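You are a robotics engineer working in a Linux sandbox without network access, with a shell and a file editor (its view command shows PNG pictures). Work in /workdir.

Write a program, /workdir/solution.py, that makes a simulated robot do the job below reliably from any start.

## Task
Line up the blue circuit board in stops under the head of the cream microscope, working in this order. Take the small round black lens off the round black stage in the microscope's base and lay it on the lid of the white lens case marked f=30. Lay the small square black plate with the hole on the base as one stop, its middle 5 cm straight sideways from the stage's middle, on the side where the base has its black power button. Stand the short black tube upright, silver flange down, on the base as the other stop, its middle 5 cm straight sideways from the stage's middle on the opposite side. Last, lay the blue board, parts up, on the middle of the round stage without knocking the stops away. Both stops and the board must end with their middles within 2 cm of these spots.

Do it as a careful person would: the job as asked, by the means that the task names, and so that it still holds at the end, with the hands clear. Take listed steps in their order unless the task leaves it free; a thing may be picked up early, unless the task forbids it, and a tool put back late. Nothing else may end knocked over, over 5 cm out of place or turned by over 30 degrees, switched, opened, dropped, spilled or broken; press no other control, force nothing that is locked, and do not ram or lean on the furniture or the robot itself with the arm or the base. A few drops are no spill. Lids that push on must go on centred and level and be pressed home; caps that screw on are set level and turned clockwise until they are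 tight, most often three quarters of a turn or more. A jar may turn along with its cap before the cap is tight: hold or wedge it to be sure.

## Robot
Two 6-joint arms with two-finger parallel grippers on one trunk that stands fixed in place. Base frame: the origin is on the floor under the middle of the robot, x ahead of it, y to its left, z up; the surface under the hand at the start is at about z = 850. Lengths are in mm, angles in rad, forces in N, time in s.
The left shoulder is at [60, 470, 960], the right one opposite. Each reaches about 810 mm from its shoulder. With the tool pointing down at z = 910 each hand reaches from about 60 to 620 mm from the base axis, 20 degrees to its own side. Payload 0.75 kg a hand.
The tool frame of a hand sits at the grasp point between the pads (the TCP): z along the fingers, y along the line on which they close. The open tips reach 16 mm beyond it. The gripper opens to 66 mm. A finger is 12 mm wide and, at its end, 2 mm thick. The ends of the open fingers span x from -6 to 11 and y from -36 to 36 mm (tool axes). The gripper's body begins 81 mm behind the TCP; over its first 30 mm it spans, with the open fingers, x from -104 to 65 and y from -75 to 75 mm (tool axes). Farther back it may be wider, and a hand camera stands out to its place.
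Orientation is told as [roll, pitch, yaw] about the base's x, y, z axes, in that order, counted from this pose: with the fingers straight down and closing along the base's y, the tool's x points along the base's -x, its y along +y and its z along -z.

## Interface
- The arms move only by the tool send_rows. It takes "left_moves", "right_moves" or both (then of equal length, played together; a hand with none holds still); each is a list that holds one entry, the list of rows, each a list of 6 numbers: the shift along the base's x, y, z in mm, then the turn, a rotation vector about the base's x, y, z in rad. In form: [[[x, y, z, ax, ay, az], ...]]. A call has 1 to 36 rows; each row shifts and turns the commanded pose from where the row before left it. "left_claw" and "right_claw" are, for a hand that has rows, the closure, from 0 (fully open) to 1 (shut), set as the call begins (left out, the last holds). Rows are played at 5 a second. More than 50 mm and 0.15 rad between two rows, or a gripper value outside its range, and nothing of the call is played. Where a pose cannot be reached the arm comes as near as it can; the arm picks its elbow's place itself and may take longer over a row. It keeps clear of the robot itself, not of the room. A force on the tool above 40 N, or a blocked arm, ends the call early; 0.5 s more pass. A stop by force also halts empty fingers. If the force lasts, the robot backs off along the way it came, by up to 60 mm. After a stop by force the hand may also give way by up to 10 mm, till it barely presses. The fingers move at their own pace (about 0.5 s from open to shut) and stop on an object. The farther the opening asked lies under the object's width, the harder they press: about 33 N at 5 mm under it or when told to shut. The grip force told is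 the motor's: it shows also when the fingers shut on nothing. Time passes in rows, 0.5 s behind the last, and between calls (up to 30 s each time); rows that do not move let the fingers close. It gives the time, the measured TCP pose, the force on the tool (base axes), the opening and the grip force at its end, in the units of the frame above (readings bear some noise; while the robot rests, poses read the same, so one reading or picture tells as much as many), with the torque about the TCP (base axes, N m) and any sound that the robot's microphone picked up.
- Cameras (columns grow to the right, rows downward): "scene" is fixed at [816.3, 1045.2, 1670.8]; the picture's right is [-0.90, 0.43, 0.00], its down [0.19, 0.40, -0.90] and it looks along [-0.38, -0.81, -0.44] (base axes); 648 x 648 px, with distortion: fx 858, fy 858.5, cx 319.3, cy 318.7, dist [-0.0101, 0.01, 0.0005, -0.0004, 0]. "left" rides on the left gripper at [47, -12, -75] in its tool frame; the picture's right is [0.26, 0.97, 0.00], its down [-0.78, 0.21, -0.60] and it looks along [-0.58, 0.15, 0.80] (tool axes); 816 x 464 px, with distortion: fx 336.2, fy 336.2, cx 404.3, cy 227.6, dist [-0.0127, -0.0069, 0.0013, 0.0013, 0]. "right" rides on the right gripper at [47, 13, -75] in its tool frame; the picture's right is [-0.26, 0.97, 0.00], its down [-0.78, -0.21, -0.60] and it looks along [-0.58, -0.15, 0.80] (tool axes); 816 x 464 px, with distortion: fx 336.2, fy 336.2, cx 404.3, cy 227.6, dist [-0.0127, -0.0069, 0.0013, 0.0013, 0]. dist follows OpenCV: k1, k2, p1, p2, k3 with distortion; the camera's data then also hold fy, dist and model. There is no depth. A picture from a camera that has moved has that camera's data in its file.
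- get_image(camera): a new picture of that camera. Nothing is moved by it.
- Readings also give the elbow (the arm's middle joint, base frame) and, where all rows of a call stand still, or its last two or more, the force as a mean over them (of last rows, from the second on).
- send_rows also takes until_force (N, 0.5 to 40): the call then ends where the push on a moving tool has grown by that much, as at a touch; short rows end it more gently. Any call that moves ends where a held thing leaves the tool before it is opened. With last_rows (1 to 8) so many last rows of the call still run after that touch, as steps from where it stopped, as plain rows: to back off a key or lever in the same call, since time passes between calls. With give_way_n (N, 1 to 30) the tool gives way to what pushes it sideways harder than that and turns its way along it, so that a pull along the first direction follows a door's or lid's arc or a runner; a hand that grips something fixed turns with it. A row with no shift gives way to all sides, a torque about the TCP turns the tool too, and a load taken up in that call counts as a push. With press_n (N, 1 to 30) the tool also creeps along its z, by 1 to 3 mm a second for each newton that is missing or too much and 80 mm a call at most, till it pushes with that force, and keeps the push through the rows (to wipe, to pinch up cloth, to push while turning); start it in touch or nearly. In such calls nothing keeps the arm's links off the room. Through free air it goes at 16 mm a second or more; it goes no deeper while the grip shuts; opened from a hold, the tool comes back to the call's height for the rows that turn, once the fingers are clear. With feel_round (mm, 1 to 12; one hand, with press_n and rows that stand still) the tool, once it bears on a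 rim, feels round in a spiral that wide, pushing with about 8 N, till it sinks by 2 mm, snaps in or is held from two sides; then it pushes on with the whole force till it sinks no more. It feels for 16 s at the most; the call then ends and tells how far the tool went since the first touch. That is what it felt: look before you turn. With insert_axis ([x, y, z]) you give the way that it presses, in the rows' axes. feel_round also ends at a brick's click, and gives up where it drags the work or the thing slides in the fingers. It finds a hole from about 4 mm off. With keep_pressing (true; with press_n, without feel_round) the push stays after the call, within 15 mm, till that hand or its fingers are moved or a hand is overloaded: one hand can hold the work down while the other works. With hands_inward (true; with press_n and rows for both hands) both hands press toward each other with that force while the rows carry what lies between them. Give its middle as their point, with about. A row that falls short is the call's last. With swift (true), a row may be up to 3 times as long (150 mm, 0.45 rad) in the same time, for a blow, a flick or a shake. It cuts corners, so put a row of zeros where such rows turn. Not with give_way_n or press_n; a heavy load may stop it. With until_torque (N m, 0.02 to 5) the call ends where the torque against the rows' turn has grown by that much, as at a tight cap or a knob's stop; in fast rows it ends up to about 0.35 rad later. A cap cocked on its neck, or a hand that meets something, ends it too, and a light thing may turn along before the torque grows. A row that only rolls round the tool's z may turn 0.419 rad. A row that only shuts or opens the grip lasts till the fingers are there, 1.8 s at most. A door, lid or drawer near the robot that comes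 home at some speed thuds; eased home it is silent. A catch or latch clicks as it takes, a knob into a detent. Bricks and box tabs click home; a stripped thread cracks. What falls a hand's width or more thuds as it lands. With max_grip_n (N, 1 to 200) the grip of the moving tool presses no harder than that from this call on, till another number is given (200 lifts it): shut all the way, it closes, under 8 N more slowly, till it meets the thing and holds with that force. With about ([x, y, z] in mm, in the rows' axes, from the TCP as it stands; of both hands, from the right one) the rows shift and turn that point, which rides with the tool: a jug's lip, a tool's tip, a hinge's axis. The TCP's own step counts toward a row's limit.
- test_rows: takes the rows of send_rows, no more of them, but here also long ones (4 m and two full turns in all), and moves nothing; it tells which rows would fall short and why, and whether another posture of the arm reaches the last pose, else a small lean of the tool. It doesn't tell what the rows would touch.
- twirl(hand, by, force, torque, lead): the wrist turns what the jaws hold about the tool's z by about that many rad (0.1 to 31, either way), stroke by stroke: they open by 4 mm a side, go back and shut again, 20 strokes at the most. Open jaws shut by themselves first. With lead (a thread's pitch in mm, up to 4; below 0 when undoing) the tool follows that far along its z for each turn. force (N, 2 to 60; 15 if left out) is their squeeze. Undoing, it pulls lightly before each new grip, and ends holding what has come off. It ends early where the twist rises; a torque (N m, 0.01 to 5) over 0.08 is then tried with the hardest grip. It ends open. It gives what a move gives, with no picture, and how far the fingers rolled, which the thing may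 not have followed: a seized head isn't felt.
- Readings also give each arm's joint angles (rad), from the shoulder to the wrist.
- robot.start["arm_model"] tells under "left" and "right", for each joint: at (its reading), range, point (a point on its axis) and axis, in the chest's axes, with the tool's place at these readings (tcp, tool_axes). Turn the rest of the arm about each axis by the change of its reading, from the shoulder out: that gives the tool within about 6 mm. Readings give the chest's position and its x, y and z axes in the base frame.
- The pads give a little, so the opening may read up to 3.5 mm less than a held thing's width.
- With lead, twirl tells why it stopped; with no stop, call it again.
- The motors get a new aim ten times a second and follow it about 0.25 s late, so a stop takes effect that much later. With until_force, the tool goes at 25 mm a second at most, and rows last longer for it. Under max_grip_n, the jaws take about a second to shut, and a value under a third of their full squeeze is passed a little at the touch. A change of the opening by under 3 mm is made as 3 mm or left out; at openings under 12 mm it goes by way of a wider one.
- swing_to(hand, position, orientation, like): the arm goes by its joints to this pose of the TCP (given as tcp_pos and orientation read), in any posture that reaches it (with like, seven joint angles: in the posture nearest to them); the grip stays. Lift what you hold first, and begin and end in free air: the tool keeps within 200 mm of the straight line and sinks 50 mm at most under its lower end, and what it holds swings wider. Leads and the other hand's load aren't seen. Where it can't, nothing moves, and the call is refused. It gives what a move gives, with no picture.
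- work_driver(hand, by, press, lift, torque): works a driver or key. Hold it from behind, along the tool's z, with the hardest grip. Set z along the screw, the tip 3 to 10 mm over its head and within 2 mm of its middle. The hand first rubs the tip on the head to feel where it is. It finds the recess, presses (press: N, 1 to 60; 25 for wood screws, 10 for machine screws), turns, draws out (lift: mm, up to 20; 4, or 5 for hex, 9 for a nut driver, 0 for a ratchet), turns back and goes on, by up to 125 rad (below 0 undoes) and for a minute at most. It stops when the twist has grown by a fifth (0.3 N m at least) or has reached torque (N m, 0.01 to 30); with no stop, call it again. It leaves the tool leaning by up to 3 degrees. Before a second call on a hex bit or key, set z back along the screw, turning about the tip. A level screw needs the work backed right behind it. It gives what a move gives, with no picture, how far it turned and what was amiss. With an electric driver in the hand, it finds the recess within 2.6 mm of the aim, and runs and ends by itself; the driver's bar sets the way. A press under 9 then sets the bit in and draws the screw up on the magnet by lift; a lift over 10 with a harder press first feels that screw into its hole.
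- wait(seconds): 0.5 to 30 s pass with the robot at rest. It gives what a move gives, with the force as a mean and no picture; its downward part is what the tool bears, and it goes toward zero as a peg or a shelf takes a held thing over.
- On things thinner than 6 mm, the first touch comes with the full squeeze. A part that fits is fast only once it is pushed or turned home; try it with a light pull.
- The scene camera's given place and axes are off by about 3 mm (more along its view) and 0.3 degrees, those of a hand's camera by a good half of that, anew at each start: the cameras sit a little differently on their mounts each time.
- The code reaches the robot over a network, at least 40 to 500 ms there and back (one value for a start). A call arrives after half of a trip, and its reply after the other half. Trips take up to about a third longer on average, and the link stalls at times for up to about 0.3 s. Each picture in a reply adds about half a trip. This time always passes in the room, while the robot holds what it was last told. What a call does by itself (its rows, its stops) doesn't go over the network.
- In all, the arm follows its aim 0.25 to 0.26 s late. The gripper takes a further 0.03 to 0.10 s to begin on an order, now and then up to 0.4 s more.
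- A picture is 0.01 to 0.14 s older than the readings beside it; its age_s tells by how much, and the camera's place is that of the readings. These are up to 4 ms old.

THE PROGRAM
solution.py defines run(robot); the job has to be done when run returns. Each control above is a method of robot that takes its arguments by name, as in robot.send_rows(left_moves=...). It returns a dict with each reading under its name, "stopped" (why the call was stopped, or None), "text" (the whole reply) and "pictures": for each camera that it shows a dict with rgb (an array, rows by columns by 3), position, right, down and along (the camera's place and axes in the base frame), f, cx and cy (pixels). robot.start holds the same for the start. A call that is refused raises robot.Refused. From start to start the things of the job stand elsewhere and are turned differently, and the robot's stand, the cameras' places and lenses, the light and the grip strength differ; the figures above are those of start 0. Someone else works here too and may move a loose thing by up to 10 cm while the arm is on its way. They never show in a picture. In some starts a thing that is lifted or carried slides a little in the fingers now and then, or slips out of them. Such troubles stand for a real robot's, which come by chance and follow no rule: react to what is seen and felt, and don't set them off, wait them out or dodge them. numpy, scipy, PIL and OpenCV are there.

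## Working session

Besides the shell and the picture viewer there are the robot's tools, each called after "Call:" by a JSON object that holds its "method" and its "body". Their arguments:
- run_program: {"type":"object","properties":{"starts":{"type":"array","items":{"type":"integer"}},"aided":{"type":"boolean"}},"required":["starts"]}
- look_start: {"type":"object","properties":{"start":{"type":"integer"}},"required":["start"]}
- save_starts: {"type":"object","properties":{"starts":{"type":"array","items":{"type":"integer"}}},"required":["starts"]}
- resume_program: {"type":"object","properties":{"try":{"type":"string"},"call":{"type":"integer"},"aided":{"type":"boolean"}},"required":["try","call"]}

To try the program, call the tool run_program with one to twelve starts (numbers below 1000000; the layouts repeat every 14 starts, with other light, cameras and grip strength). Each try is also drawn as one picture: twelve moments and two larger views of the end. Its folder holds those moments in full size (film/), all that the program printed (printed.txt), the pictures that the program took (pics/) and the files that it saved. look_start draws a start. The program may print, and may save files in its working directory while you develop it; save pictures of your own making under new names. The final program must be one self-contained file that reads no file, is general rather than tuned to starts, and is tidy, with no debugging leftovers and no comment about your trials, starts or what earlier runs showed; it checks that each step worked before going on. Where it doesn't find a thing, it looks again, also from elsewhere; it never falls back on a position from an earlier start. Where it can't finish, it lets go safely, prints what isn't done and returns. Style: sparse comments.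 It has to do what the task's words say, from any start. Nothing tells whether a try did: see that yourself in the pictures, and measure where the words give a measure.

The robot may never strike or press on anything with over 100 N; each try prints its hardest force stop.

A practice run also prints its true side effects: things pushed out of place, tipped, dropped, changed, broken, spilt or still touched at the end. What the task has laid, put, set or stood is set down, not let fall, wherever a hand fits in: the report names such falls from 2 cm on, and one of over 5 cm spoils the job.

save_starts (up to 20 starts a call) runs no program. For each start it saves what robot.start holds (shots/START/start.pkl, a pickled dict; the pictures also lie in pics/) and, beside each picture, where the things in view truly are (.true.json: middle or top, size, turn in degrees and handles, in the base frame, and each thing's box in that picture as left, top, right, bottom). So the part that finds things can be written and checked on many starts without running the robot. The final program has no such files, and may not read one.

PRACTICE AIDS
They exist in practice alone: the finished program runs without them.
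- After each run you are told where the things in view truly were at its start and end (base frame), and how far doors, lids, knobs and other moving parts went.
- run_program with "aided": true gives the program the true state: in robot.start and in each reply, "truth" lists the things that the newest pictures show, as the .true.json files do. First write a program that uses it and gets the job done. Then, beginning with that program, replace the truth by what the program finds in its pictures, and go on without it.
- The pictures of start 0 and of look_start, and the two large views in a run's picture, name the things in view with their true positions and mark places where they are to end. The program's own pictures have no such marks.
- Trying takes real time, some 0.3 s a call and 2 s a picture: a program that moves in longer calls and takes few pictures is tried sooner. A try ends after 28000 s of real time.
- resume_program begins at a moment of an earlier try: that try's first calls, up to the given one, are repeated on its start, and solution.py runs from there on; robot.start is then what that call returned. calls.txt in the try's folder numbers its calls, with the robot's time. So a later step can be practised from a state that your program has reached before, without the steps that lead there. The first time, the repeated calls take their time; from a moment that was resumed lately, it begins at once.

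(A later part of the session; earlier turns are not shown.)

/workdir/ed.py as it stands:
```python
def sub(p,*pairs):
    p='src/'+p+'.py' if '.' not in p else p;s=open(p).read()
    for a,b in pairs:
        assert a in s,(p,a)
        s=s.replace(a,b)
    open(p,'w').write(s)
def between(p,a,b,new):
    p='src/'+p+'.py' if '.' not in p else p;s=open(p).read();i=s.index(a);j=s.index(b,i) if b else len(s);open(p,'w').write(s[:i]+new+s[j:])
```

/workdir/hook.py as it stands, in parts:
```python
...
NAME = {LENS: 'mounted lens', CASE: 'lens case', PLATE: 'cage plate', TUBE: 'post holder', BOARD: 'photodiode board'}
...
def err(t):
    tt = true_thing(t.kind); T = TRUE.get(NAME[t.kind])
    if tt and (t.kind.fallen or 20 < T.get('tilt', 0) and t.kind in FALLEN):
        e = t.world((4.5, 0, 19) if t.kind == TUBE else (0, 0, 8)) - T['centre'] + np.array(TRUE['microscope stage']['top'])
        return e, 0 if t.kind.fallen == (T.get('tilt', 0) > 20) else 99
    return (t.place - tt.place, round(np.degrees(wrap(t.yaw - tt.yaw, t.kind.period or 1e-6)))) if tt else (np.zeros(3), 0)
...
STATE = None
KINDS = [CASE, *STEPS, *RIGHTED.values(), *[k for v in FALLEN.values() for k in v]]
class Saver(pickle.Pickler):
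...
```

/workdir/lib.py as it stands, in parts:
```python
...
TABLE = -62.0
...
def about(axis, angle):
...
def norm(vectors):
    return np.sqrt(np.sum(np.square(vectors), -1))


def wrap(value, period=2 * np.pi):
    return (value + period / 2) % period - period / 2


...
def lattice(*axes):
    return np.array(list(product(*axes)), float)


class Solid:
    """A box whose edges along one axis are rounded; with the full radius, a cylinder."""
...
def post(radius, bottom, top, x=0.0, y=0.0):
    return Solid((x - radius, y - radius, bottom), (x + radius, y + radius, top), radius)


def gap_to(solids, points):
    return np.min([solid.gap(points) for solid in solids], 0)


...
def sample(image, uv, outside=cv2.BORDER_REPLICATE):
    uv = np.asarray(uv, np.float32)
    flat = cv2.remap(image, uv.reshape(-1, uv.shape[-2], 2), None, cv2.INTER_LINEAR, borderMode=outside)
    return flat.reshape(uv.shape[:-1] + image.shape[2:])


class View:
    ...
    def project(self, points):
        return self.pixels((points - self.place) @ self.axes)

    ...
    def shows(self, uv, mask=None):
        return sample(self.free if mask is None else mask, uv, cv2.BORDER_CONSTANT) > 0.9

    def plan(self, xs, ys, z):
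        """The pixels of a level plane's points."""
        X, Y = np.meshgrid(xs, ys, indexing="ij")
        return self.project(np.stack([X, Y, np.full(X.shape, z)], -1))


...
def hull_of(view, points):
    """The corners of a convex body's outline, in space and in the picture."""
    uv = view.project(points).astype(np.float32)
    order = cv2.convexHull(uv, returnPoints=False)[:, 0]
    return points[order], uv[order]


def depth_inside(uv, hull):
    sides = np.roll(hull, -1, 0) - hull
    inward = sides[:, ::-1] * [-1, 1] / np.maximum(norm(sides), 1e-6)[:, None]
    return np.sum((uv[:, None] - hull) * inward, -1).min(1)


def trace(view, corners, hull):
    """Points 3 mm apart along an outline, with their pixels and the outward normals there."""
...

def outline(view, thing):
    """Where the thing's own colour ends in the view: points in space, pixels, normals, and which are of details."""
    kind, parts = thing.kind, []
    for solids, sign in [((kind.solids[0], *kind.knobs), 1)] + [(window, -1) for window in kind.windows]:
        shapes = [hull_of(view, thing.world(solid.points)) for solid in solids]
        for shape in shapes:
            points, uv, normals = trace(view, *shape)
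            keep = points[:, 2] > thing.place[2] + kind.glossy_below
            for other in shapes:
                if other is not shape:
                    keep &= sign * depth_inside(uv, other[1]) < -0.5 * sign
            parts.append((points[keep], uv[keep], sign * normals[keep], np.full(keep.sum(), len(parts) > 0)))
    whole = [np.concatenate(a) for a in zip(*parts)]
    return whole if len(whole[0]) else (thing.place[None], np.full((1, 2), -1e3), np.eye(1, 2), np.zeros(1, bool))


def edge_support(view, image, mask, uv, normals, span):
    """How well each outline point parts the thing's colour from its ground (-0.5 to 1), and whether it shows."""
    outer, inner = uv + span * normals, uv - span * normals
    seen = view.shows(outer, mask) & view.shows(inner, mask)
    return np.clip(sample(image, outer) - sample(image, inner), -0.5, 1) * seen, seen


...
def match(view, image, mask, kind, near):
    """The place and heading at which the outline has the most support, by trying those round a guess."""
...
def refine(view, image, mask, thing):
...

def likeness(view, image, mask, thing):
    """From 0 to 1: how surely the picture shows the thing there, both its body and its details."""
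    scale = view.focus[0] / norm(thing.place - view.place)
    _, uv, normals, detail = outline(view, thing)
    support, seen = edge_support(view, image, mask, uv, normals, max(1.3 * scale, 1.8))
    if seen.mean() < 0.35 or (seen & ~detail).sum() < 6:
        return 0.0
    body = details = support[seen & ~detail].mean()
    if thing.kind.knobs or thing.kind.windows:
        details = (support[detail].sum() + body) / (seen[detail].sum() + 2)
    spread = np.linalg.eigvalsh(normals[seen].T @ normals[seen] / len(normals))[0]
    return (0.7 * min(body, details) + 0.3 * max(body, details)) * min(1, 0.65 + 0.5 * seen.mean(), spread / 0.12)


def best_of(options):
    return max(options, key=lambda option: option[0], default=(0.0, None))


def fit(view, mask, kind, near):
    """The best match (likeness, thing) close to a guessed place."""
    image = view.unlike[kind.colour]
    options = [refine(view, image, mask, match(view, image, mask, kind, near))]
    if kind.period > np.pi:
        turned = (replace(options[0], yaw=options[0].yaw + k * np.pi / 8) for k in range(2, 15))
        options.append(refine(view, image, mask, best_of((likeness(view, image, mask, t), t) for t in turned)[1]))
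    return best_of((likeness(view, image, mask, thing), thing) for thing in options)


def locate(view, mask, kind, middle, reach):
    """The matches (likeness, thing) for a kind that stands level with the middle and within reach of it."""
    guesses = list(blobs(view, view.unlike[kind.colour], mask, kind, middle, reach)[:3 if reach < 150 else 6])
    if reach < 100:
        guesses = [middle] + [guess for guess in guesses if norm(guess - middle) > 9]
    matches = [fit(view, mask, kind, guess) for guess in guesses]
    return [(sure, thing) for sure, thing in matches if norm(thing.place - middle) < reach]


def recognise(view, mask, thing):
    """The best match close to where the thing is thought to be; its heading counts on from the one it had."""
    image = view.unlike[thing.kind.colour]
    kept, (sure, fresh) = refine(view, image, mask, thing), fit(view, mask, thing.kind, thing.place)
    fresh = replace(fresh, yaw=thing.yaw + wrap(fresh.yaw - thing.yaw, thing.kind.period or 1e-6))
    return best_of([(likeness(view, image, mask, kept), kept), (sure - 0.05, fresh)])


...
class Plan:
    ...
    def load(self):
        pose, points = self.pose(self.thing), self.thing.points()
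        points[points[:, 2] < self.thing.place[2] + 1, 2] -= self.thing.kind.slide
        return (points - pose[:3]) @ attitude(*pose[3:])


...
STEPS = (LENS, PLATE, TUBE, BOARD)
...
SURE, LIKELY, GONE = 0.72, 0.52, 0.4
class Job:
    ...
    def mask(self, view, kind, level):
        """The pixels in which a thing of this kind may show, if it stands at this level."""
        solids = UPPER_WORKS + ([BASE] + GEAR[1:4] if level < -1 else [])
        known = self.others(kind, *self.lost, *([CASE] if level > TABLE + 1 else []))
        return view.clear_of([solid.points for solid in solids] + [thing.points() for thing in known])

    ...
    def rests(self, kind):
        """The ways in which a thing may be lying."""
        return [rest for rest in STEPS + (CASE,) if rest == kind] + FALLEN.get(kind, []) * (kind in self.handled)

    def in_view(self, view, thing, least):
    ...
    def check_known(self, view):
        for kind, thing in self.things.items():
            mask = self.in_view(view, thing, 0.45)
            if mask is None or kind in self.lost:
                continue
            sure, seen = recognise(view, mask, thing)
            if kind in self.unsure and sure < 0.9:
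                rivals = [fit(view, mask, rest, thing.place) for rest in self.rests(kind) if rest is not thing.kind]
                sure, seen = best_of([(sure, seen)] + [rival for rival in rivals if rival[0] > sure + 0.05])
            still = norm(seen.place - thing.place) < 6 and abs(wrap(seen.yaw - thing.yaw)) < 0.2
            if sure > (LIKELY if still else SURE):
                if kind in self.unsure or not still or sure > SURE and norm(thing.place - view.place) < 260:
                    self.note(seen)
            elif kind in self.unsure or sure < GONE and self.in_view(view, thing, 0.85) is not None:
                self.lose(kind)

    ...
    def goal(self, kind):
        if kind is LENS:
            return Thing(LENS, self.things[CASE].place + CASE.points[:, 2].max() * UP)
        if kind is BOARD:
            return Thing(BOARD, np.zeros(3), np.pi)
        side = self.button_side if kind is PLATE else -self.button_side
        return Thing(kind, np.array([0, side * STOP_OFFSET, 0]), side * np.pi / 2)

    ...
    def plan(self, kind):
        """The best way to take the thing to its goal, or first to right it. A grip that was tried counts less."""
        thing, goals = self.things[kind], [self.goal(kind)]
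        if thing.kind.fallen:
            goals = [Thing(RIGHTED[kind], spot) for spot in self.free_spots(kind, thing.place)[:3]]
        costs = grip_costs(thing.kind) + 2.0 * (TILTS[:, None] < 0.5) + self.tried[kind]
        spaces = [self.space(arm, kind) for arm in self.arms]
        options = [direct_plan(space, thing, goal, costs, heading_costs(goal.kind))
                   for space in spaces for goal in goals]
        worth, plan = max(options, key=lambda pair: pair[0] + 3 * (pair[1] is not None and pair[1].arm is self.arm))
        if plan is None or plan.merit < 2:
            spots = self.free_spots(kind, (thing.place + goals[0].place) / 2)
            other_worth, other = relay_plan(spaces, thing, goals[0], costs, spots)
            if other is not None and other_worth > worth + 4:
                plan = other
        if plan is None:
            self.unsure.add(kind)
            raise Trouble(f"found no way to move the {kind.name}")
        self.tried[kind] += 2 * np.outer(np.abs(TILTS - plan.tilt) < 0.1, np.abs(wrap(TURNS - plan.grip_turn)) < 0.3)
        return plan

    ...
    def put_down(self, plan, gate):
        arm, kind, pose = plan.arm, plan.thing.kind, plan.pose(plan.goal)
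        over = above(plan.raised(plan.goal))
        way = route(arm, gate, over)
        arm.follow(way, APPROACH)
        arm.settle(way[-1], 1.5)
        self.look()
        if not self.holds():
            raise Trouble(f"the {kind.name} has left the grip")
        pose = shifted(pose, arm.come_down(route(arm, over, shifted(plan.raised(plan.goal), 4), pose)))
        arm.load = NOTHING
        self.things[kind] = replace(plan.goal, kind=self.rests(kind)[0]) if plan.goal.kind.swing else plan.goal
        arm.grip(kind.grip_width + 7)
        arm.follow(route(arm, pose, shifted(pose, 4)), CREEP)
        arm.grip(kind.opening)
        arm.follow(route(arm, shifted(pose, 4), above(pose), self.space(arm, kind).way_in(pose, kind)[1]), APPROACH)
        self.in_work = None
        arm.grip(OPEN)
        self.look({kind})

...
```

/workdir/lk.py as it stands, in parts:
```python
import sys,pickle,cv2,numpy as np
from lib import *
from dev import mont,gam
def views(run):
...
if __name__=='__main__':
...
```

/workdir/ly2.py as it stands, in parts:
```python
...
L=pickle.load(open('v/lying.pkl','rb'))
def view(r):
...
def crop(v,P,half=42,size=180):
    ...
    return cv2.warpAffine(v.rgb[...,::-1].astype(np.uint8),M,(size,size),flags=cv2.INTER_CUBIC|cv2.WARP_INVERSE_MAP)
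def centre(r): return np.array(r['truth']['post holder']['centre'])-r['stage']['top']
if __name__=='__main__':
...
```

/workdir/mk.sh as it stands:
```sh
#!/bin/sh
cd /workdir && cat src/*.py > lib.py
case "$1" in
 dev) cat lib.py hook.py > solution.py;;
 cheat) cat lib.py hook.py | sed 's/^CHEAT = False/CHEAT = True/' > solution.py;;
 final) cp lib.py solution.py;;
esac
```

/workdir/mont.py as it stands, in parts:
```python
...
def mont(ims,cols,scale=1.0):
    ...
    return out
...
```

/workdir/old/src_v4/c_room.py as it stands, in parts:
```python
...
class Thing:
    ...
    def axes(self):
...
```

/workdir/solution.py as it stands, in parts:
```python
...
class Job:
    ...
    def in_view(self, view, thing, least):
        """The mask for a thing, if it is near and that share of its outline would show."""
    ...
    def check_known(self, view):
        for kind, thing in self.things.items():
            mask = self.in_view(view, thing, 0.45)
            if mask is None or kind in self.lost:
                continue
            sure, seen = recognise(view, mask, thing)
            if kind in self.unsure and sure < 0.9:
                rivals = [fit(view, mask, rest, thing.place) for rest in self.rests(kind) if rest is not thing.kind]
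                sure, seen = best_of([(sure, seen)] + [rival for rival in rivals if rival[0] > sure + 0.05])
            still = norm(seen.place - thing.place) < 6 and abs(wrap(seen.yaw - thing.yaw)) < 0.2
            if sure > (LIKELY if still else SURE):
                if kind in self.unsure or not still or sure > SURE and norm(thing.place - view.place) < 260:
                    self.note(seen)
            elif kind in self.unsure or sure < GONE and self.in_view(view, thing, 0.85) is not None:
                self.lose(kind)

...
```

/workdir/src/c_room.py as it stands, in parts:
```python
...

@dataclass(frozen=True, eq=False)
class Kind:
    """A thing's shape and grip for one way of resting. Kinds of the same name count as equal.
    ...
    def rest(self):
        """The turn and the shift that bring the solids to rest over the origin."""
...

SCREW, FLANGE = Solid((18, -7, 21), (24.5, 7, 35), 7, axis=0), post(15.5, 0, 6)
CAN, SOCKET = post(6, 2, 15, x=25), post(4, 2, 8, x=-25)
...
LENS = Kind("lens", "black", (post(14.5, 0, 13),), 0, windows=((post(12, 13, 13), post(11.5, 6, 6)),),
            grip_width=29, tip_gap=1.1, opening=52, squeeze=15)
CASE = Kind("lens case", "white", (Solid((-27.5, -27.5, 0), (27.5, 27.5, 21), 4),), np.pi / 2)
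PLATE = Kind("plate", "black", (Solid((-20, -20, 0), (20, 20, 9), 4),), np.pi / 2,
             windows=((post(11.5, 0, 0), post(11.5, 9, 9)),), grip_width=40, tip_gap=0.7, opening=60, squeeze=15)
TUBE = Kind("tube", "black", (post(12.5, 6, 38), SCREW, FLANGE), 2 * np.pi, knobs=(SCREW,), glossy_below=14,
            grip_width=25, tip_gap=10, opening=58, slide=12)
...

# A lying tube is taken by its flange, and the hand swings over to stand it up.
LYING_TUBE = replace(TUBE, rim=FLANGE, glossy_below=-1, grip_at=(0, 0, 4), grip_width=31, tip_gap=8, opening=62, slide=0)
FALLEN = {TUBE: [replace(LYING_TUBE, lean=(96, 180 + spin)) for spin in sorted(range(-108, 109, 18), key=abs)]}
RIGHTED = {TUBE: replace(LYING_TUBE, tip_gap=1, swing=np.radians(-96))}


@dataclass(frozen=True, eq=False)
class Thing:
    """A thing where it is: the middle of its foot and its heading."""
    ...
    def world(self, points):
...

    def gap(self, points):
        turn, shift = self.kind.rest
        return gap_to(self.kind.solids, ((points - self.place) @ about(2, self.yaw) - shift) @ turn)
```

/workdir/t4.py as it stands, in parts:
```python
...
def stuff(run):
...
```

```bash
cd /workdir && export OMP_NUM_THREADS=1 OPENBLAS_NUM_THREADS=1 && python - <<'E'
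from ed import *
between('f_find','def outline(','def edge_support(','''def outline(view, thing):
    """Where the thing's own colour ends in the view: points in space, pixels, normals, and which are of details."""
    kind, parts = thing.kind, []
    for solids, sign in [((kind.solids[0], *kind.knobs), 1)] + [(window, -1) for window in kind.windows]:
        shapes = [(*hull_of(view, thing.world(solid.points)), sign) for solid in solids]
        if kind.rim and thing.local(view.place)[2] < kind.rim.points[:, 2].max():
            shapes.append((*hull_of(view, thing.world(kind.rim.points)), -1))
        for n, (corners, hull, way) in enumerate(shapes):
            points, uv, normals = trace(view, corners, hull)
            keep = points[:, 2] > thing.place[2] + kind.glossy_below
            for _, other, other_way in shapes[:n] + shapes[n + 1:] if way == sign else shapes[:1]:
                keep &= way * depth_inside(uv, other) < -0.5 * way
            parts.append((points[keep], uv[keep], way * normals[keep], np.full(keep.sum(), len(parts) > 0)))
    whole = [np.concatenate(a) for a in zip(*parts)]
    return whole if len(whole[0]) else (thing.place[None], np.full((1, 2), -1e3), np.eye(1, 2), np.zeros(1, bool))


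''')
sub('c_room',('''    def gap(self, points):
        turn, shift = self.kind.rest
        return gap_to(self.kind.solids, ((points - self.place) @ about(2, self.yaw) - shift) @ turn)
''','''    def local(self, points):
        turn, shift = self.kind.rest
        return ((points - self.place) @ about(2, self.yaw) - shift) @ turn

    def gap(self, points):
        return gap_to(self.kind.solids, self.local(points))
'''))
E
./mk.sh dev
cat > ly3.py <<'E'
"""label lying tubes by a multi-view fit"""
from ly2 import *
np.set_printoptions(precision=1,suppress=True,linewidth=200)
groups={}
for n,(run,i,r) in enumerate(L):
    t=r['truth']['post holder']
    if 90<t['tilt']<100: groups.setdefault((run,tuple(t['centre']),t['yaw']),[]).append(n)
lab={}
for (run,c,y),ns in groups.items():
    r=L[ns[0]][2];P=centre(r);z=0 if P[2]>0 else TABLE
    vs=[view(L[n][2]) for n in ns];vs=[v for v in vs if v.shows(v.project(P+lattice((-12,12),(-12,12),[0]))).all() and norm(P-v.place)<390][:10]
    if not vs: continue
    res=[]
    for spin in range(72,289,9):
        k=replace(FALLEN[TUBE][0],lean=(96,spin));t=Thing(k,np.zeros(3));d=t.world(np.array([1.,0,0]))-t.world(np.zeros(3))
        for dy in ([0] if abs(spin-180)>25 else np.radians(np.arange(-12,13,3))):
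            yaw=np.radians(y)-np.arctan2(d[1],d[0])+dy;t=Thing(k,np.zeros(3),yaw);m=t.world(np.array([4.5,0,19]));t=Thing(k,np.r_[(P-m)[:2],z],yaw)
            res.append((np.mean([likeness(v,v.unlike['black'],v.free,t) for v in vs])-.03*abs(m[2]+z-P[2]),spin,t))
    s,spin,t=best_of(res) if 0 else max(res,key=lambda a:a[0]);print(run,len(ns),len(vs),P,y,'->',round(s,2),spin,t.place,np.degrees(wrap(t.yaw)).round())
    for n in ns: lab[n]=(spin,t.place,t.yaw)
pickle.dump(lab,open('v/lab.pkl','wb'))
E
python ly3.py
```

```text
runs/020_start140 109 10 [-171. -112.  -43.] 175.0 -> 0.13 288 [-166.6 -109.4  -62. ] -93.0
runs/020_start141 64 10 [-218.  107.  -44.] -165.0 -> 0.34 288 [-214.7  111.   -62. ] -73.0
runs/016_start144 19 10 [  6. -21.  13.] 26.0 -> 0.59 252 [  3.4 -25.6   0. ] 114.0
runs/016_start144 23 8 [ 21. -49.  13.] 9.0 -> 0.78 252 [ 17.1 -52.6   0. ] 97.0
runs/011_start6 17 7 [-34. -34.  13.] -103.0 -> 0.61 99 [-30.1 -30.3   0. ] 168.0
runs/011_start6 29 8 [ 54. -25.  13.] -94.0 -> 0.74 108 [ 57.3 -20.8   0. ] 178.0
runs/019_start144 1 1 [-202.   12.  -44.] 64.0 -> 0.17 279 [-201.2    6.7  -62. ] 155.0
runs/019_start9 1 1 [-211. -221.  -44.] -37.0 -> 0.46 234 [-215.9 -221.   -62. ] 49.0
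runs/019_start6 1 1 [-262.  -72.  -49.] -135.0 -> 0.85 108 [-256.8  -71.   -62. ] 137.0
```

```bash
cd /workdir && export OMP_NUM_THREADS=1 OPENBLAS_NUM_THREADS=1 && sed -i 's/for dy in (\[0\] if abs(spin-180)>25 else np.radians(np.arange(-12,13,3))):/for dy in (np.radians(np.arange(-6,7,3)) if abs(spin-180)>55 else np.radians(np.arange(0,360,5))):/; s/<390\]\[:10\]/<390][:6]/' ly3.py && time python ly3.py
```

```text
runs/020_start140 109 6 [-171. -112.  -43.] 175.0 -> 0.35 180 [-174.4 -111.7  -62. ] -5.0
runs/020_start141 64 6 [-218.  107.  -44.] -165.0 -> 0.44 234 [-216.1  111.5  -62. ] -64.0
runs/016_start144 19 6 [  6. -21.  13.] 26.0 -> 0.69 252 [  3.6 -25.7   0. ] 117.0
runs/016_start144 23 6 [ 21. -49.  13.] 9.0 -> 0.79 252 [ 17.1 -52.6   0. ] 97.0
runs/011_start6 17 6 [-34. -34.  13.] -103.0 -> 0.66 99 [-29.9 -30.5   0. ] 165.0
runs/011_start6 29 6 [ 54. -25.  13.] -94.0 -> 0.72 108 [ 57.1 -20.7   0. ] -179.0
runs/019_start144 1 1 [-202.   12.  -44.] 64.0 -> 0.36 126 [-199.    15.8  -62. ] -177.0
runs/019_start9 1 1 [-211. -221.  -44.] -37.0 -> 0.46 234 [-215.9 -221.   -62. ] 49.0
runs/019_start6 1 1 [-262.  -72.  -49.] -135.0 -> 0.86 108 [-256.7  -71.3  -62. ] 134.0
real	0m30.843s
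user	0m28.808s
sys	0m1.961s
```

```bash
cd /workdir && export OMP_NUM_THREADS=1 OPENBLAS_NUM_THREADS=1 && python - <<'E'
from ed import *
sub('f_find',('''def likeness(view''','''def rim_support(view, mask, thing, span):
    """How clearly the colour changes across the free edge of a rim, which may mirror any colour; point by point."""
    points, uv, normals = trace(view, *hull_of(view, thing.world(thing.kind.rim.points)))
    outer, inner = uv + span * normals, uv - span * normals
    keep = view.shows(outer, mask) & view.shows(inner, mask)
    for solid in (thing.kind.solids[0], *thing.kind.knobs):
        keep &= depth_inside(uv, hull_of(view, thing.world(solid.points))[1]) < -1.5 * span
    change = np.log(sample(view.rgb, outer) + 8) - np.log(sample(view.rgb, inner) + 8)
    return np.clip(np.abs(change).max(1) / 0.2, 0, 1)[keep]


def likeness(view'''),
('''    support, seen = edge_support(view, image, mask, uv, normals, max(1.3 * scale, 1.8))
''','''    span = max(1.3 * scale, 1.8)
    support, seen = edge_support(view, image, mask, uv, normals, span)
'''),
('''    if thing.kind.knobs or thing.kind.windows:
''','''    if thing.kind.rim:
        rim = rim_support(view, mask, thing, span)
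        body, details = support[seen].mean(), (rim.sum() + 1) / (len(rim) + 2)
    elif thing.kind.knobs or thing.kind.windows:
'''))
E
./mk.sh dev; python ly3.py
cat > ly4.py <<'E'
from ly2 import *
lab=pickle.load(open('v/lab.pkl','rb'));ims=[];rows=[]
def parts(v,t):
    sc=v.focus[0]/norm(t.place-v.place);_,uv,n,d=outline(v,t);sp=max(1.3*sc,1.8);su,se=edge_support(v,v.unlike['black'],v.free,uv,n,sp);r=rim_support(v,v.free,t,sp)
    return su[se].mean(),r.mean(),uv,su
for n,(spin,p,y) in lab.items():
    run,i,r=L[n];v=view(r);P=centre(r)
    if not(v.shows(v.project(P+lattice((-22,22),(-22,22),[0]))).all() and norm(P-v.place)<390): continue
    t=refine(v,v.unlike['black'],v.free,Thing(replace(FALLEN[TUBE][0],lean=(96,spin)),p,y));a=parts(v,t)
    f=refine(v,v.unlike['black'],v.free,Thing(replace(FALLEN[TUBE][0],lean=(96,360-spin)),p,y+np.pi));b=parts(v,f)
    u=fit(v,v.free,TUBE,p)[0]
    rows.append((n,a[0],a[1],b[0],b[1],u,norm(t.place-p),np.degrees(wrap(t.yaw-y))))
    N=180;half=42;c=v.project(P);sc=half*v.focus[0]/((P-v.place)@v.axes[:,2]);im=gam(crop(v,P),.7).copy()
    for q,x in zip(a[2],a[3]): cv2.circle(im,tuple(np.round(((q-c+sc)*N/2/sc)*8).astype(int)),9,(0,int(255*max(x,0)),int(255*(1-max(x,0)))),-1,cv2.LINE_AA,3)
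    cv2.putText(im,f'{n} {a[0]:.2f} {a[1]:.2f}|{b[0]:.2f} {b[1]:.2f}|{u:.2f}',(2,10),0,.35,(0,255,255),1);ims.append(im)
rows=np.array(rows);print(len(rows));print(np.percentile(rows[:,1:],[0,5,25,50,75,95,100],axis=0).round(2))
o=np.argsort(rows[:,1]+rows[:,2]-rows[:,3]-rows[:,4]);cv2.imwrite('v/a.png',mont([ims[i] for i in list(o[:24])+list(o[24::max(1,len(o)//8)])[:8]],8,1))
E
python ly4.py
```

```text
runs/020_start140 109 6 [-171. -112.  -43.] 175.0 -> 0.45 234 [-172.9 -107.5  -62. ] -19.0
runs/020_start141 64 6 [-218.  107.  -44.] -165.0 -> 0.56 234 [-215.7  111.3  -62. ] -69.0
runs/016_start144 19 6 [  6. -21.  13.] 26.0 -> 0.74 252 [  3.6 -25.7   0. ] 117.0
runs/016_start144 23 6 [ 21. -49.  13.] 9.0 -> 0.85 252 [ 17.1 -52.6   0. ] 97.0
runs/011_start6 17 6 [-34. -34.  13.] -103.0 -> 0.69 99 [-29.9 -30.5   0. ] 165.0
runs/011_start6 29 6 [ 54. -25.  13.] -94.0 -> 0.8 108 [ 57.3 -20.8   0. ] 178.0
runs/019_start144 1 1 [-202.   12.  -44.] 64.0 -> 0.46 126 [-199.    15.8  -62. ] -177.0
runs/019_start9 1 1 [-211. -221.  -44.] -37.0 -> 0.57 234 [-215.9 -220.6  -62. ] 44.0
runs/019_start6 1 1 [-262.  -72.  -49.] -135.0 -> 0.86 99 [-256.7  -71.2  -62. ] 133.0
142
[[  0.26   0.33   0.1    0.07   0.25   0.29 -22.53]
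 [  0.39   0.51   0.26   0.1    0.32   0.58  -7.6 ]
 [  0.5    0.71   0.38   0.16   0.41   1.32   0.91]
 [  0.59   0.87   0.5    0.26   0.48   2.6    3.37]
 [  0.72   0.94   0.64   0.42   0.56   4.66  11.61]
 [  0.89   0.99   0.79   0.59   0.71   6.19  20.72]
 [  0.99   1.     0.89   0.8    0.91   7.07  25.67]]
```

View /workdir/v/a.png

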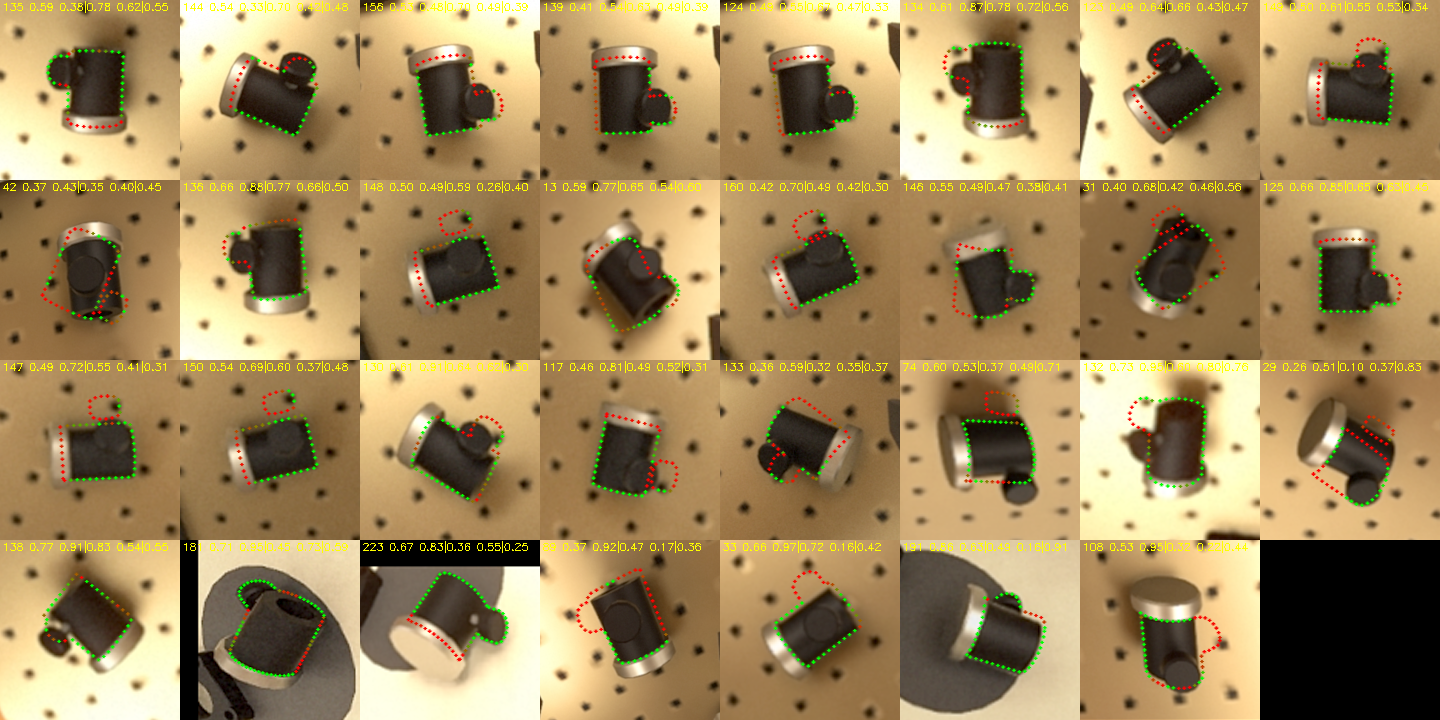

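```bash
cd /workdir && export OMP_NUM_THREADS=1 OPENBLAS_NUM_THREADS=1 && cat > ly3.py <<'E'
"""label lying tubes by a multi-view fit"""
from ly2 import *
from scipy.optimize import minimize
np.set_printoptions(precision=1,suppress=True,linewidth=200)
groups={}
for n,(run,i,r) in enumerate(L):
    t=r['truth']['post holder']
    if 90<t['tilt']<100: groups.setdefault((run,tuple(t['centre']),t['yaw']),[]).append(n)
lab={}
def mk(x,z):
    fl=post(15.5,0,x[4]);sc=Solid((x[6]-6.5,-7,x[7]-7),(x[6],7,x[7]+7),7,axis=0)
    return Thing(replace(FALLEN[TUBE][0],solids=(post(12.5,x[4],x[5]),sc,fl),knobs=(sc,),rim=fl,lean=(96,x[3])),np.r_[x[:2],z],np.radians(x[2]))
def score(vs,t,sp=1.3):
    o=[]
    for v in vs:
        sc=v.focus[0]/norm(t.place-v.place);_,uv,n,d=outline(v,t);su,se=edge_support(v,v.unlike['black'],v.free,uv,n,max(sp*sc,1.8));o.append(su[se].mean())
    return np.mean(o)
for (run,c,y),ns in groups.items():
    r=L[ns[0]][2];P=centre(r);z=0 if P[2]>0 else TABLE
    vs=[view(L[n][2]) for n in ns];vs=[v for v in vs if v.shows(v.project(P+lattice((-22,22),(-22,22),[0]))).all() and norm(P-v.place)<330][:14]
    if not vs: continue
    res=[]
    for yaw in range(0,360,15):
        for spin in range(72,289,27):
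            x=np.r_[0,0,yaw,spin,7,38,24.5,28];t=mk(x,z);x[:2]=(P-t.world(np.array([4.5,0,19])))[:2];res.append((score(vs[:4],mk(x,z),3),x))
    out=[]
    for s,x in sorted(res,key=lambda a:-a[0])[:3]:
        f=minimize(lambda a:-score(vs[:6],mk(np.r_[a,x[4:]],z),2),x[:4],method='Nelder-Mead',options=dict(initial_simplex=x[:4]+np.r_[np.zeros((1,4)),np.diag([3,3,8,15])],maxfev=120));out.append((-f.fun,np.r_[f.x,x[4:]]))
    s,x=max(out,key=lambda a:a[0])
    if len(vs)>3:
        f=minimize(lambda a:-score(vs,mk(a,z),.8),x,method='Nelder-Mead',options=dict(initial_simplex=x+np.r_[np.zeros((1,8)),np.diag([1,1,3,6,1,1,1,1])],maxfev=400));s,x=-f.fun,f.x
    t=mk(x,z);print(run,len(ns),len(vs),P,y,'->',round(s,2),x,t.world(np.array([4.5,0,19])))
    for n in ns: lab[n]=(x[3],t.place,t.yaw)
pickle.dump(lab,open('v/lab.pkl','wb'))
E
time python ly3.py
```

```text
runs/020_start140 109 14 [-171. -112.  -43.] 175.0 -> 0.93 [-174.9 -111.7  354.8  181.5    7.9   37.5   14.1   32.4] [-170.8 -112.2  -50.3]
runs/020_start141 64 14 [-218.  107.  -44.] -165.0 -> 0.98 [-217.   111.5  293.5  320.8    8.1   37.9   24.7   27.3] [-218.2  107.   -44.1]
runs/016_start144 19 7 [  6. -21.  13.] 26.0 -> 0.82 [  3.8 -25.8 116.7 251.3   8.2  37.2  25.4  28.3] [  5.9 -20.5  14.2]
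runs/016_start144 23 4 [ 21. -49.  13.] 9.0 -> 0.99 [ 16.6 -53.1  97.6 252.    8.1  37.7  24.6  27.9] [ 20.3 -48.6  13.7]
runs/011_start6 17 5 [-34. -34.  13.] -103.0 -> 0.93 [-28.  -31.4 167.  105.2   8.1  37.8  24.5  27.7] [-32.9 -34.8  13.2]
runs/011_start6 29 2 [ 54. -25.  13.] -94.0 -> 0.95 [ 58.7 -20.4 177.5 107.8   7.   38.   24.5  28. ] [ 54.9 -24.5  13.6]
runs/019_start144 1 1 [-202.   12.  -44.] 64.0 -> 0.68 [-198.9    5.9  142.3  298.9    7.    38.    24.5   28. ] [-199.    11.   -45.5]
runs/019_start9 1 1 [-211. -221.  -44.] -37.0 -> 0.85 [-213.1 -222.9   66.7  198.6    7.    38.    24.5   28. ] [-210.2 -219.9  -39.9]
runs/019_start6 1 1 [-262.  -72.  -49.] -135.0 -> 1.0 [-256.7  -71.6  136.3  110.8    7.    38.    24.5   28. ] [-262.3  -72.1  -47.5]
real	0m29.445s
user	0m27.531s
sys	0m1.827s
```

```bash
cd /workdir && export OMP_NUM_THREADS=1 OPENBLAS_NUM_THREADS=1 && python - <<'E'
from ed import *
sub('c_room',('lean=(96, 180 + spin)','lean=(96, spin)'),('post(15.5, 0, 6)','post(15.5, 0, 8)'),('post(12.5, 6, 38)','post(12.5, 8, 38)'))
sub('ly3.py',('range(72,289,27)','range(-108,109,27)'),('spin,7,38','spin,8,38'))
sub('ly4.py',('360-spin','-spin'))
E
./mk.sh dev; python ly3.py; python ly4.py
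```

```text
runs/020_start140 109 14 [-171. -112.  -43.] 175.0 -> 0.93 [-174.9 -111.8  354.4    0.9    7.6   38.2   25.3   27.6] [-171.5 -112.   -43.1]
runs/020_start141 64 14 [-218.  107.  -44.] -165.0 -> 0.98 [-217.   111.4  294.   -37.4    8.5   38.3   24.8   28.1] [-217.9  106.7  -44. ]
runs/016_start144 19 7 [  6. -21.  13.] 26.0 -> 0.82 [   4.2  -25.8  116.6 -108.7    9.    38.2   24.7   28.9] [  5.9 -19.7  14.1]
runs/016_start144 23 4 [ 21. -49.  13.] 9.0 -> 0.99 [  16.6  -53.1   97.7 -108.     8.5   38.2   24.7   28.4] [ 20.2 -48.1  13.8]
runs/011_start6 17 5 [-34. -34.  13.] -103.0 -> 0.94 [-27.7 -31.3 167.3 102.4   8.7  38.2  24.5  27.7] [-33.1 -34.6  13.4]
runs/011_start6 29 2 [ 54. -25.  13.] -94.0 -> 0.95 [ 58.5 -20.6 179.1 108.    8.   38.   24.5  28. ] [ 54.3 -24.8  13.7]
runs/019_start144 1 1 [-202.   12.  -44.] 64.0 -> 1.0 [-198.3    8.3  165.   -28.4    8.    38.    24.5   28. ] [-201.2   11.3  -43.8]
runs/019_start9 1 1 [-211. -221.  -44.] -37.0 -> 1.0 [-214.1 -222.7   64.   -31.8    8.    38.    24.5   28. ] [-210.4 -220.6  -43.8]
runs/019_start6 1 1 [-262.  -72.  -49.] -135.0 -> 1.0 [-255.6  -71.3  136.3   90.7    8.    38.    24.5   28. ] [-261.6  -71.8  -47.6]
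142
[[ 0.74  0.59  0.33  0.07  0.26  0.03 -5.07]
 [ 0.88  0.71  0.38  0.11  0.32  0.21 -1.93]
 [ 0.94  0.91  0.53  0.16  0.4   0.42 -0.77]
 [ 0.97  0.96  0.65  0.25  0.47  0.84  0.3 ]
 [ 0.99  0.98  0.79  0.44  0.56  1.21  0.95]
 [ 1.    1.    0.95  0.58  0.72  2.17  1.93]
 [ 1.    1.    1.    0.75  0.91  4.83  3.31]]
```

View /workdir/v/a.png

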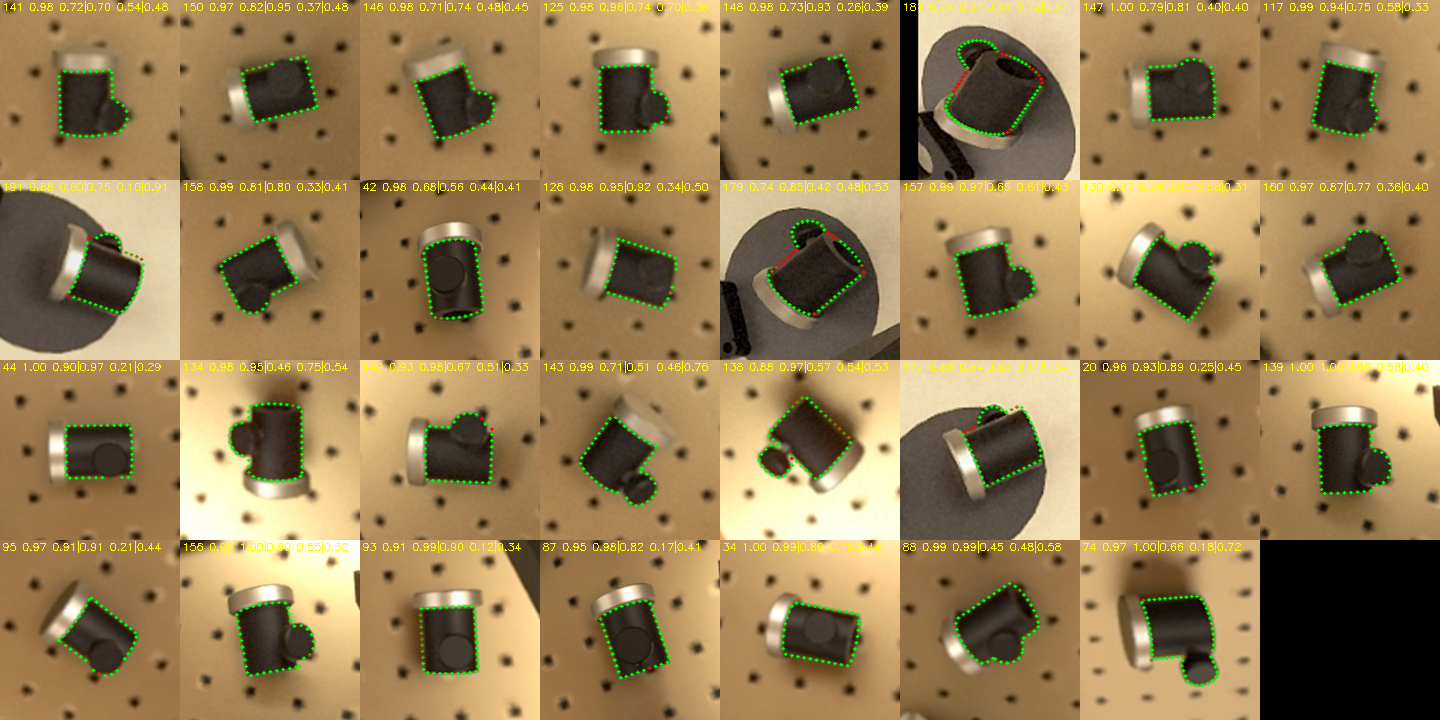

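```bash
cd /workdir && export OMP_NUM_THREADS=1 OPENBLAS_NUM_THREADS=1 && python - <<'E'
from ed import *
between('f_find','def fit(view','def locate(','''def look_alikes(thing):
    """The thing turned or rolled in ways that leave its body's outline much the same."""
    if thing.kind.fallen:
        return [Thing(kind, thing.place, thing.yaw + k * np.pi / 2) for kind in ROLLED for k in range(4)]
    return [replace(thing, yaw=thing.yaw + k * np.pi / 8) for k in range(2, 15) if thing.kind.period > np.pi]


def fit(view, mask, kind, near):
    """The best match (likeness, thing) close to a guessed place."""
    image = view.unlike[kind.colour]
    options = [refine(view, image, mask, match(view, image, mask, kind, near))]
    for _ in range(1 + kind.fallen):
        if other := best_of((likeness(view, image, mask, thing), thing) for thing in look_alikes(options[-1]))[1]:
            options.append(refine(view, image, mask, other))
    return best_of((likeness(view, image, mask, thing), thing) for thing in options)


''')
between('c_room','# A lying tube is taken','@dataclass(frozen=True, eq=False)\nclass Thing','''# A lying tube is taken by its flange, and the hand swings over to stand it up.
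LYING_TUBE = replace(TUBE, lean=(96, 0), rim=FLANGE, glossy_below=-1, grip_at=(0, 0, 4), grip_width=31, tip_gap=8,
                     opening=62, slide=0)
RIGHTED_TUBE = replace(LYING_TUBE, lean=(0, 0), tip_gap=1, swing=np.radians(-96))
ROLLED = [replace(LYING_TUBE, lean=(96, spin)) for spin in range(-108, 109, 18)]


''')
sub('j_job',('''        return [rest for rest in STEPS + (CASE,) if rest == kind] + FALLEN.get(kind, []) * (kind in self.handled)
''','''        return [TUBE, LYING_TUBE][:1 + (kind in self.handled)] if kind == TUBE else [kind]
'''),('RIGHTED[kind]','RIGHTED_TUBE'),('replace(plan.goal, kind=self.rests(kind)[0]) if plan.goal.kind.swing else plan.goal','replace(plan.goal, kind=TUBE) if plan.goal.kind.swing else plan.goal'),
('if rest is not thing.kind]','if rest.fallen != thing.kind.fallen]'))
sub('hook.py',('t.kind in FALLEN','t.kind == TUBE'),('*RIGHTED.values(), *[k for v in FALLEN.values() for k in v]]','RIGHTED_TUBE, LYING_TUBE, *ROLLED]'))
sub('ly3.py',('FALLEN[TUBE][0]','LYING_TUBE'));sub('ly4.py',('FALLEN[TUBE][0]','LYING_TUBE'))
E
./mk.sh dev
cat > ly5.py <<'E'
from ly2 import *
from multiprocessing import Pool
import time
np.set_printoptions(precision=2,suppress=True,linewidth=200)
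lab=pickle.load(open('v/lab.pkl','rb'))
def one(n):
    spin,p,y=lab[n];run,i,r=L[n];v=view(r);P=centre(r);rng=np.random.default_rng(n)
    if not(v.shows(v.project(P+lattice((-22,22),(-22,22),[0]))).all() and norm(P-v.place)<390): return None
    g=p+np.r_[rng.normal(0,5,2),0];t0=time.process_time();s,t=fit(v,v.free,LYING_TUBE,g);dt=time.process_time()-t0;u=fit(v,v.free,TUBE,g)[0]
    return n,s,u,norm(t.place-p),abs(np.degrees(wrap(t.yaw-y))),abs(t.kind.lean[1]-spin),dt
rows=np.array([a for a in Pool(2).map(one,list(lab)) if a]);print(len(rows));print(np.percentile(rows[:,1:],[0,5,25,50,75,95,100],axis=0))
print(rows[(rows[:,3]>4)|(rows[:,4]>8)|(rows[:,1]<rows[:,2]+.05)|(rows[:,1]<SURE)])
E
python ly5.py
cat > ly6.py <<'E'
from t4 import *
def one(run):
    out=[]
    for i,r,v,j in stuff(run):
        j.lost=set()
        for k in (TUBE,LENS,PLATE):
            t=j.things.get(k)
            if t is None or NAME[k] not in r['truth'] or (k is not TUBE and i%4) or t.place[2]==-41: continue
            m=j.mask(v,k,t.place[2]);shown=v.shows(outline(v,t)[1],m).mean()
            if shown>.45 and norm(t.place-v.place)<390: out.append((run[5:],i,k.name,recognise(v,m,t)[0],fit(v,m,LYING_TUBE,t.place)[0],shown,t.place[2]))
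    return out
O=sum(Pool(2).map(one,sorted(glob.glob('runs/016*'))),[])
for k in ('tube','lens','plate'):
    a=[o for o in O if o[2]==k];print(k,len(a),np.percentile([o[4] for o in a],[50,90,99,100]).round(2).tolist())
    for o in sorted(a,key=lambda o:o[3]-o[4])[:6]: print('  ',o[:2],np.round(o[3:],2).tolist())
E
time python ly6.py
```

```text
142
[[  0.35   0.27   0.11   0.01   0.     0.14]
 [  0.48   0.31   0.22   0.09   0.05   0.14]
 [  0.84   0.4    0.49   0.48   0.92   0.15]
 [  0.92   0.47   0.96   1.1    0.92   0.15]
 [  0.94   0.56   1.66   1.75   5.62   0.16]
 [  0.96   0.73   8.8  114.64  90.7    0.17]
 [  0.96   0.92  14.22 179.79 162.69   0.19]]
[[ 74.     0.96   0.71   5.04   2.23   0.92   0.15]
 [112.     0.6    0.47   1.98 179.51  37.36   0.15]
 [125.     0.73   0.45   2.69 179.79  37.36   0.16]
 [138.     0.62   0.53   5.05 179.42  37.36   0.16]
 [143.     0.63   0.76   1.29  11.61  52.64   0.16]
 [145.     0.41   0.56  14.22 107.05   1.36   0.16]
 [151.     0.41   0.61   6.98  92.81  37.36   0.15]
 [153.     0.43   0.49   9.86 112.94  37.36   0.17]
 [159.     0.69   0.37   0.84   1.7   55.36   0.18]
 [175.     0.4    0.64  11.09  94.5  126.69   0.17]
 [176.     0.51   0.6    4.46   4.93 108.69   0.15]
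 [178.     0.74   0.51   6.54  22.41 108.69   0.19]
 [179.     0.46   0.51  10.77  78.19   0.69   0.17]
 [181.     0.74   0.52   3.96  12.61  18.69   0.17]
 [191.     0.68   0.92   1.3    1.17   0.69   0.16]
 [199.     0.58   0.38  11.31  97.89 126.     0.16]
 [200.     0.48   0.81  12.66  78.65  90.     0.15]
 [219.     0.7    0.54   0.53   0.89   5.62   0.15]
 [221.     0.35   0.56   8.02 120.19  84.38   0.16]
 [223.     0.5    0.65   9.1  114.73  84.38   0.17]
 [239.     0.55   0.47   8.04 123.4   90.02   0.17]
 [261.     0.52   0.49   7.39 129.12 108.02   0.17]
 [266.     0.52   0.49   8.84 116.65  90.02   0.15]
 [267.     0.39   0.56   6.9   91.48 136.38   0.19]]
tube 123 [0.52, 0.67, 0.77, 0.86]
   ('016_start150', 34) [0.16, 0.86, 0.45, 0.0]
   ('016_start148', 3) [0.0, 0.5, 0.46, -62.0]
   ('016_start145', 27) [0.64, 0.78, 0.65, 0.0]
   ('016_start149', 27) [0.45, 0.56, 0.48, 0.0]
   ('016_start145', 25) [0.21, 0.28, 0.47, 0.0]
   ('016_start144', 7) [0.62, 0.66, 1.0, -62.0]
lens 22 [0.36, 0.52, 0.56, 0.56]
   ('016_start147', 4) [0.84, 0.53, 1.0, 0.0]
   ('016_start147', 8) [0.86, 0.47, 1.0, 0.0]
   ('016_start144', 12) [0.97, 0.56, 1.0, 0.0]
   ('016_start149', 8) [0.98, 0.55, 1.0, 0.0]
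   ('016_start151', 4) [0.87, 0.38, 1.0, 0.0]
   ('016_start142', 4) [0.88, 0.37, 1.0, 0.0]
plate 59 [0.49, 0.58, 0.64, 0.65]
   ('016_start147', 12) [0.52, 0.65, 1.0, -62.0]
   ('016_start150', 8) [0.52, 0.51, 1.0, -62.0]
   ('016_start140', 0) [0.82, 0.62, 0.87, -62.0]
   ('016_start145', 0) [0.8, 0.6, 0.51, -62.0]
   ('016_start150', 12) [0.8, 0.56, 1.0, -62.0]
   ('016_start148', 16) [0.73, 0.47, 1.0, -62.0]
real	0m28.193s
user	0m52.695s
sys	0m0.364s
```

```bash
cd /workdir && export OMP_NUM_THREADS=1 OPENBLAS_NUM_THREADS=1 && python - <<'E'
from ed import *
between('f_find','def look_alikes','def locate(','''def look_alikes(thing):
    """Groups of the thing turned or rolled in ways that leave its body's outline much the same."""
    if thing.kind.fallen:
        return [[Thing(kind, thing.place, thing.yaw + turn) for kind in ROLLED] for turn in (0, np.pi)]
    return [[replace(thing, yaw=thing.yaw + k * np.pi / 8) for k in range(2, 15)]] * (thing.kind.period > np.pi)


def fit(view, mask, kind, near):
    """The best match (likeness, thing) close to a guessed place."""
    image = view.unlike[kind.colour]

    def best(things):
        return best_of((likeness(view, image, mask, thing), thing) for thing in things)

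    guesses = [match(view, image, mask, rest, near) for rest in (ROLLED[::3] if kind.fallen else [kind])]
    first = best(refine(view, image, mask, guess) for guess in guesses)[1]
    return best([first] + [refine(view, image, mask, best(group)[1]) for group in look_alikes(first)])


''')
E
./mk.sh dev; python ly5.py; python ly6.py
```

```text
142
[[ 0.51  0.27  0.11  0.01  0.    0.19]
 [ 0.77  0.31  0.23  0.07  0.02  0.19]
 [ 0.88  0.4   0.48  0.38  0.92  0.21]
 [ 0.92  0.47  0.89  0.97  0.92  0.21]
 [ 0.94  0.56  1.32  1.51  1.36  0.22]
 [ 0.96  0.73  2.49  4.15 31.16  0.24]
 [ 0.96  0.92  5.04 63.   90.74  0.27]]
[[ 74.     0.96   0.71   5.04   2.23   0.92   0.23]
 [143.     0.75   0.76   1.55   3.29  16.64   0.22]
 [191.     0.68   0.92   1.32   1.05   0.69   0.22]
 [219.     0.7    0.54   0.53   0.91   5.62   0.21]
 [221.     0.71   0.56   1.38   1.73   5.62   0.22]
 [267.     0.51   0.56   4.96  63.    79.62   0.25]]
tube 123 [0.52, 0.67, 0.77, 0.86]
   ('016_start150', 34) [0.16, 0.86, 0.45, 0.0]
   ('016_start148', 3) [0.0, 0.49, 0.46, -62.0]
   ('016_start145', 25) [0.21, 0.45, 0.47, 0.0]
   ('016_start145', 27) [0.64, 0.78, 0.65, 0.0]
   ('016_start149', 27) [0.45, 0.55, 0.48, 0.0]
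   ('016_start144', 7) [0.62, 0.66, 1.0, -62.0]
lens 22 [0.34, 0.4, 0.62, 0.67]
   ('016_start149', 8) [0.98, 0.67, 1.0, 0.0]
   ('016_start142', 4) [0.88, 0.45, 1.0, 0.0]
   ('016_start151', 4) [0.87, 0.39, 1.0, 0.0]
   ('016_start147', 8) [0.86, 0.37, 1.0, 0.0]
   ('016_start147', 4) [0.84, 0.3, 1.0, 0.0]
   ('016_start150', 0) [0.97, 0.4, 1.0, 0.0]
plate 59 [0.51, 0.61, 0.67, 0.69]
   ('016_start147', 12) [0.52, 0.65, 1.0, -62.0]
   ('016_start150', 8) [0.52, 0.51, 1.0, -62.0]
   ('016_start140', 0) [0.82, 0.62, 0.87, -62.0]
   ('016_start145', 0) [0.8, 0.6, 0.51, -62.0]
   ('016_start150', 12) [0.8, 0.56, 1.0, -62.0]
   ('016_start142', 8) [0.87, 0.61, 0.88, -62.0]
```

```bash
cd /workdir && export OMP_NUM_THREADS=1 OPENBLAS_NUM_THREADS=1 && python - <<'E'
from ed import *
sub('j_job',('''            if kind in self.unsure and sure < 0.9:
                rivals = [fit(view, mask, rest, thing.place) for rest in self.rests(kind) if rest.fallen != thing.kind.fallen]
                sure, seen = best_of([(sure, seen)] + [rival for rival in rivals if rival[0] > sure + 0.05])
''','''            for rest in self.rests(kind):
                if kind in self.unsure and sure < 0.9 and rest.fallen != thing.kind.fallen:
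                    surer, rival = fit(view, mask, rest, thing.place)
                    if surer > sure + 0.05 and self.in_view(view, rival, 0.75) is not None:
                        sure, seen = surer, rival
'''))
E
./mk.sh dev; python fake.py 0 4 0 0 0 q | tail -3; cat exp5.py >> solution.py
```

```text
4 of 4
```

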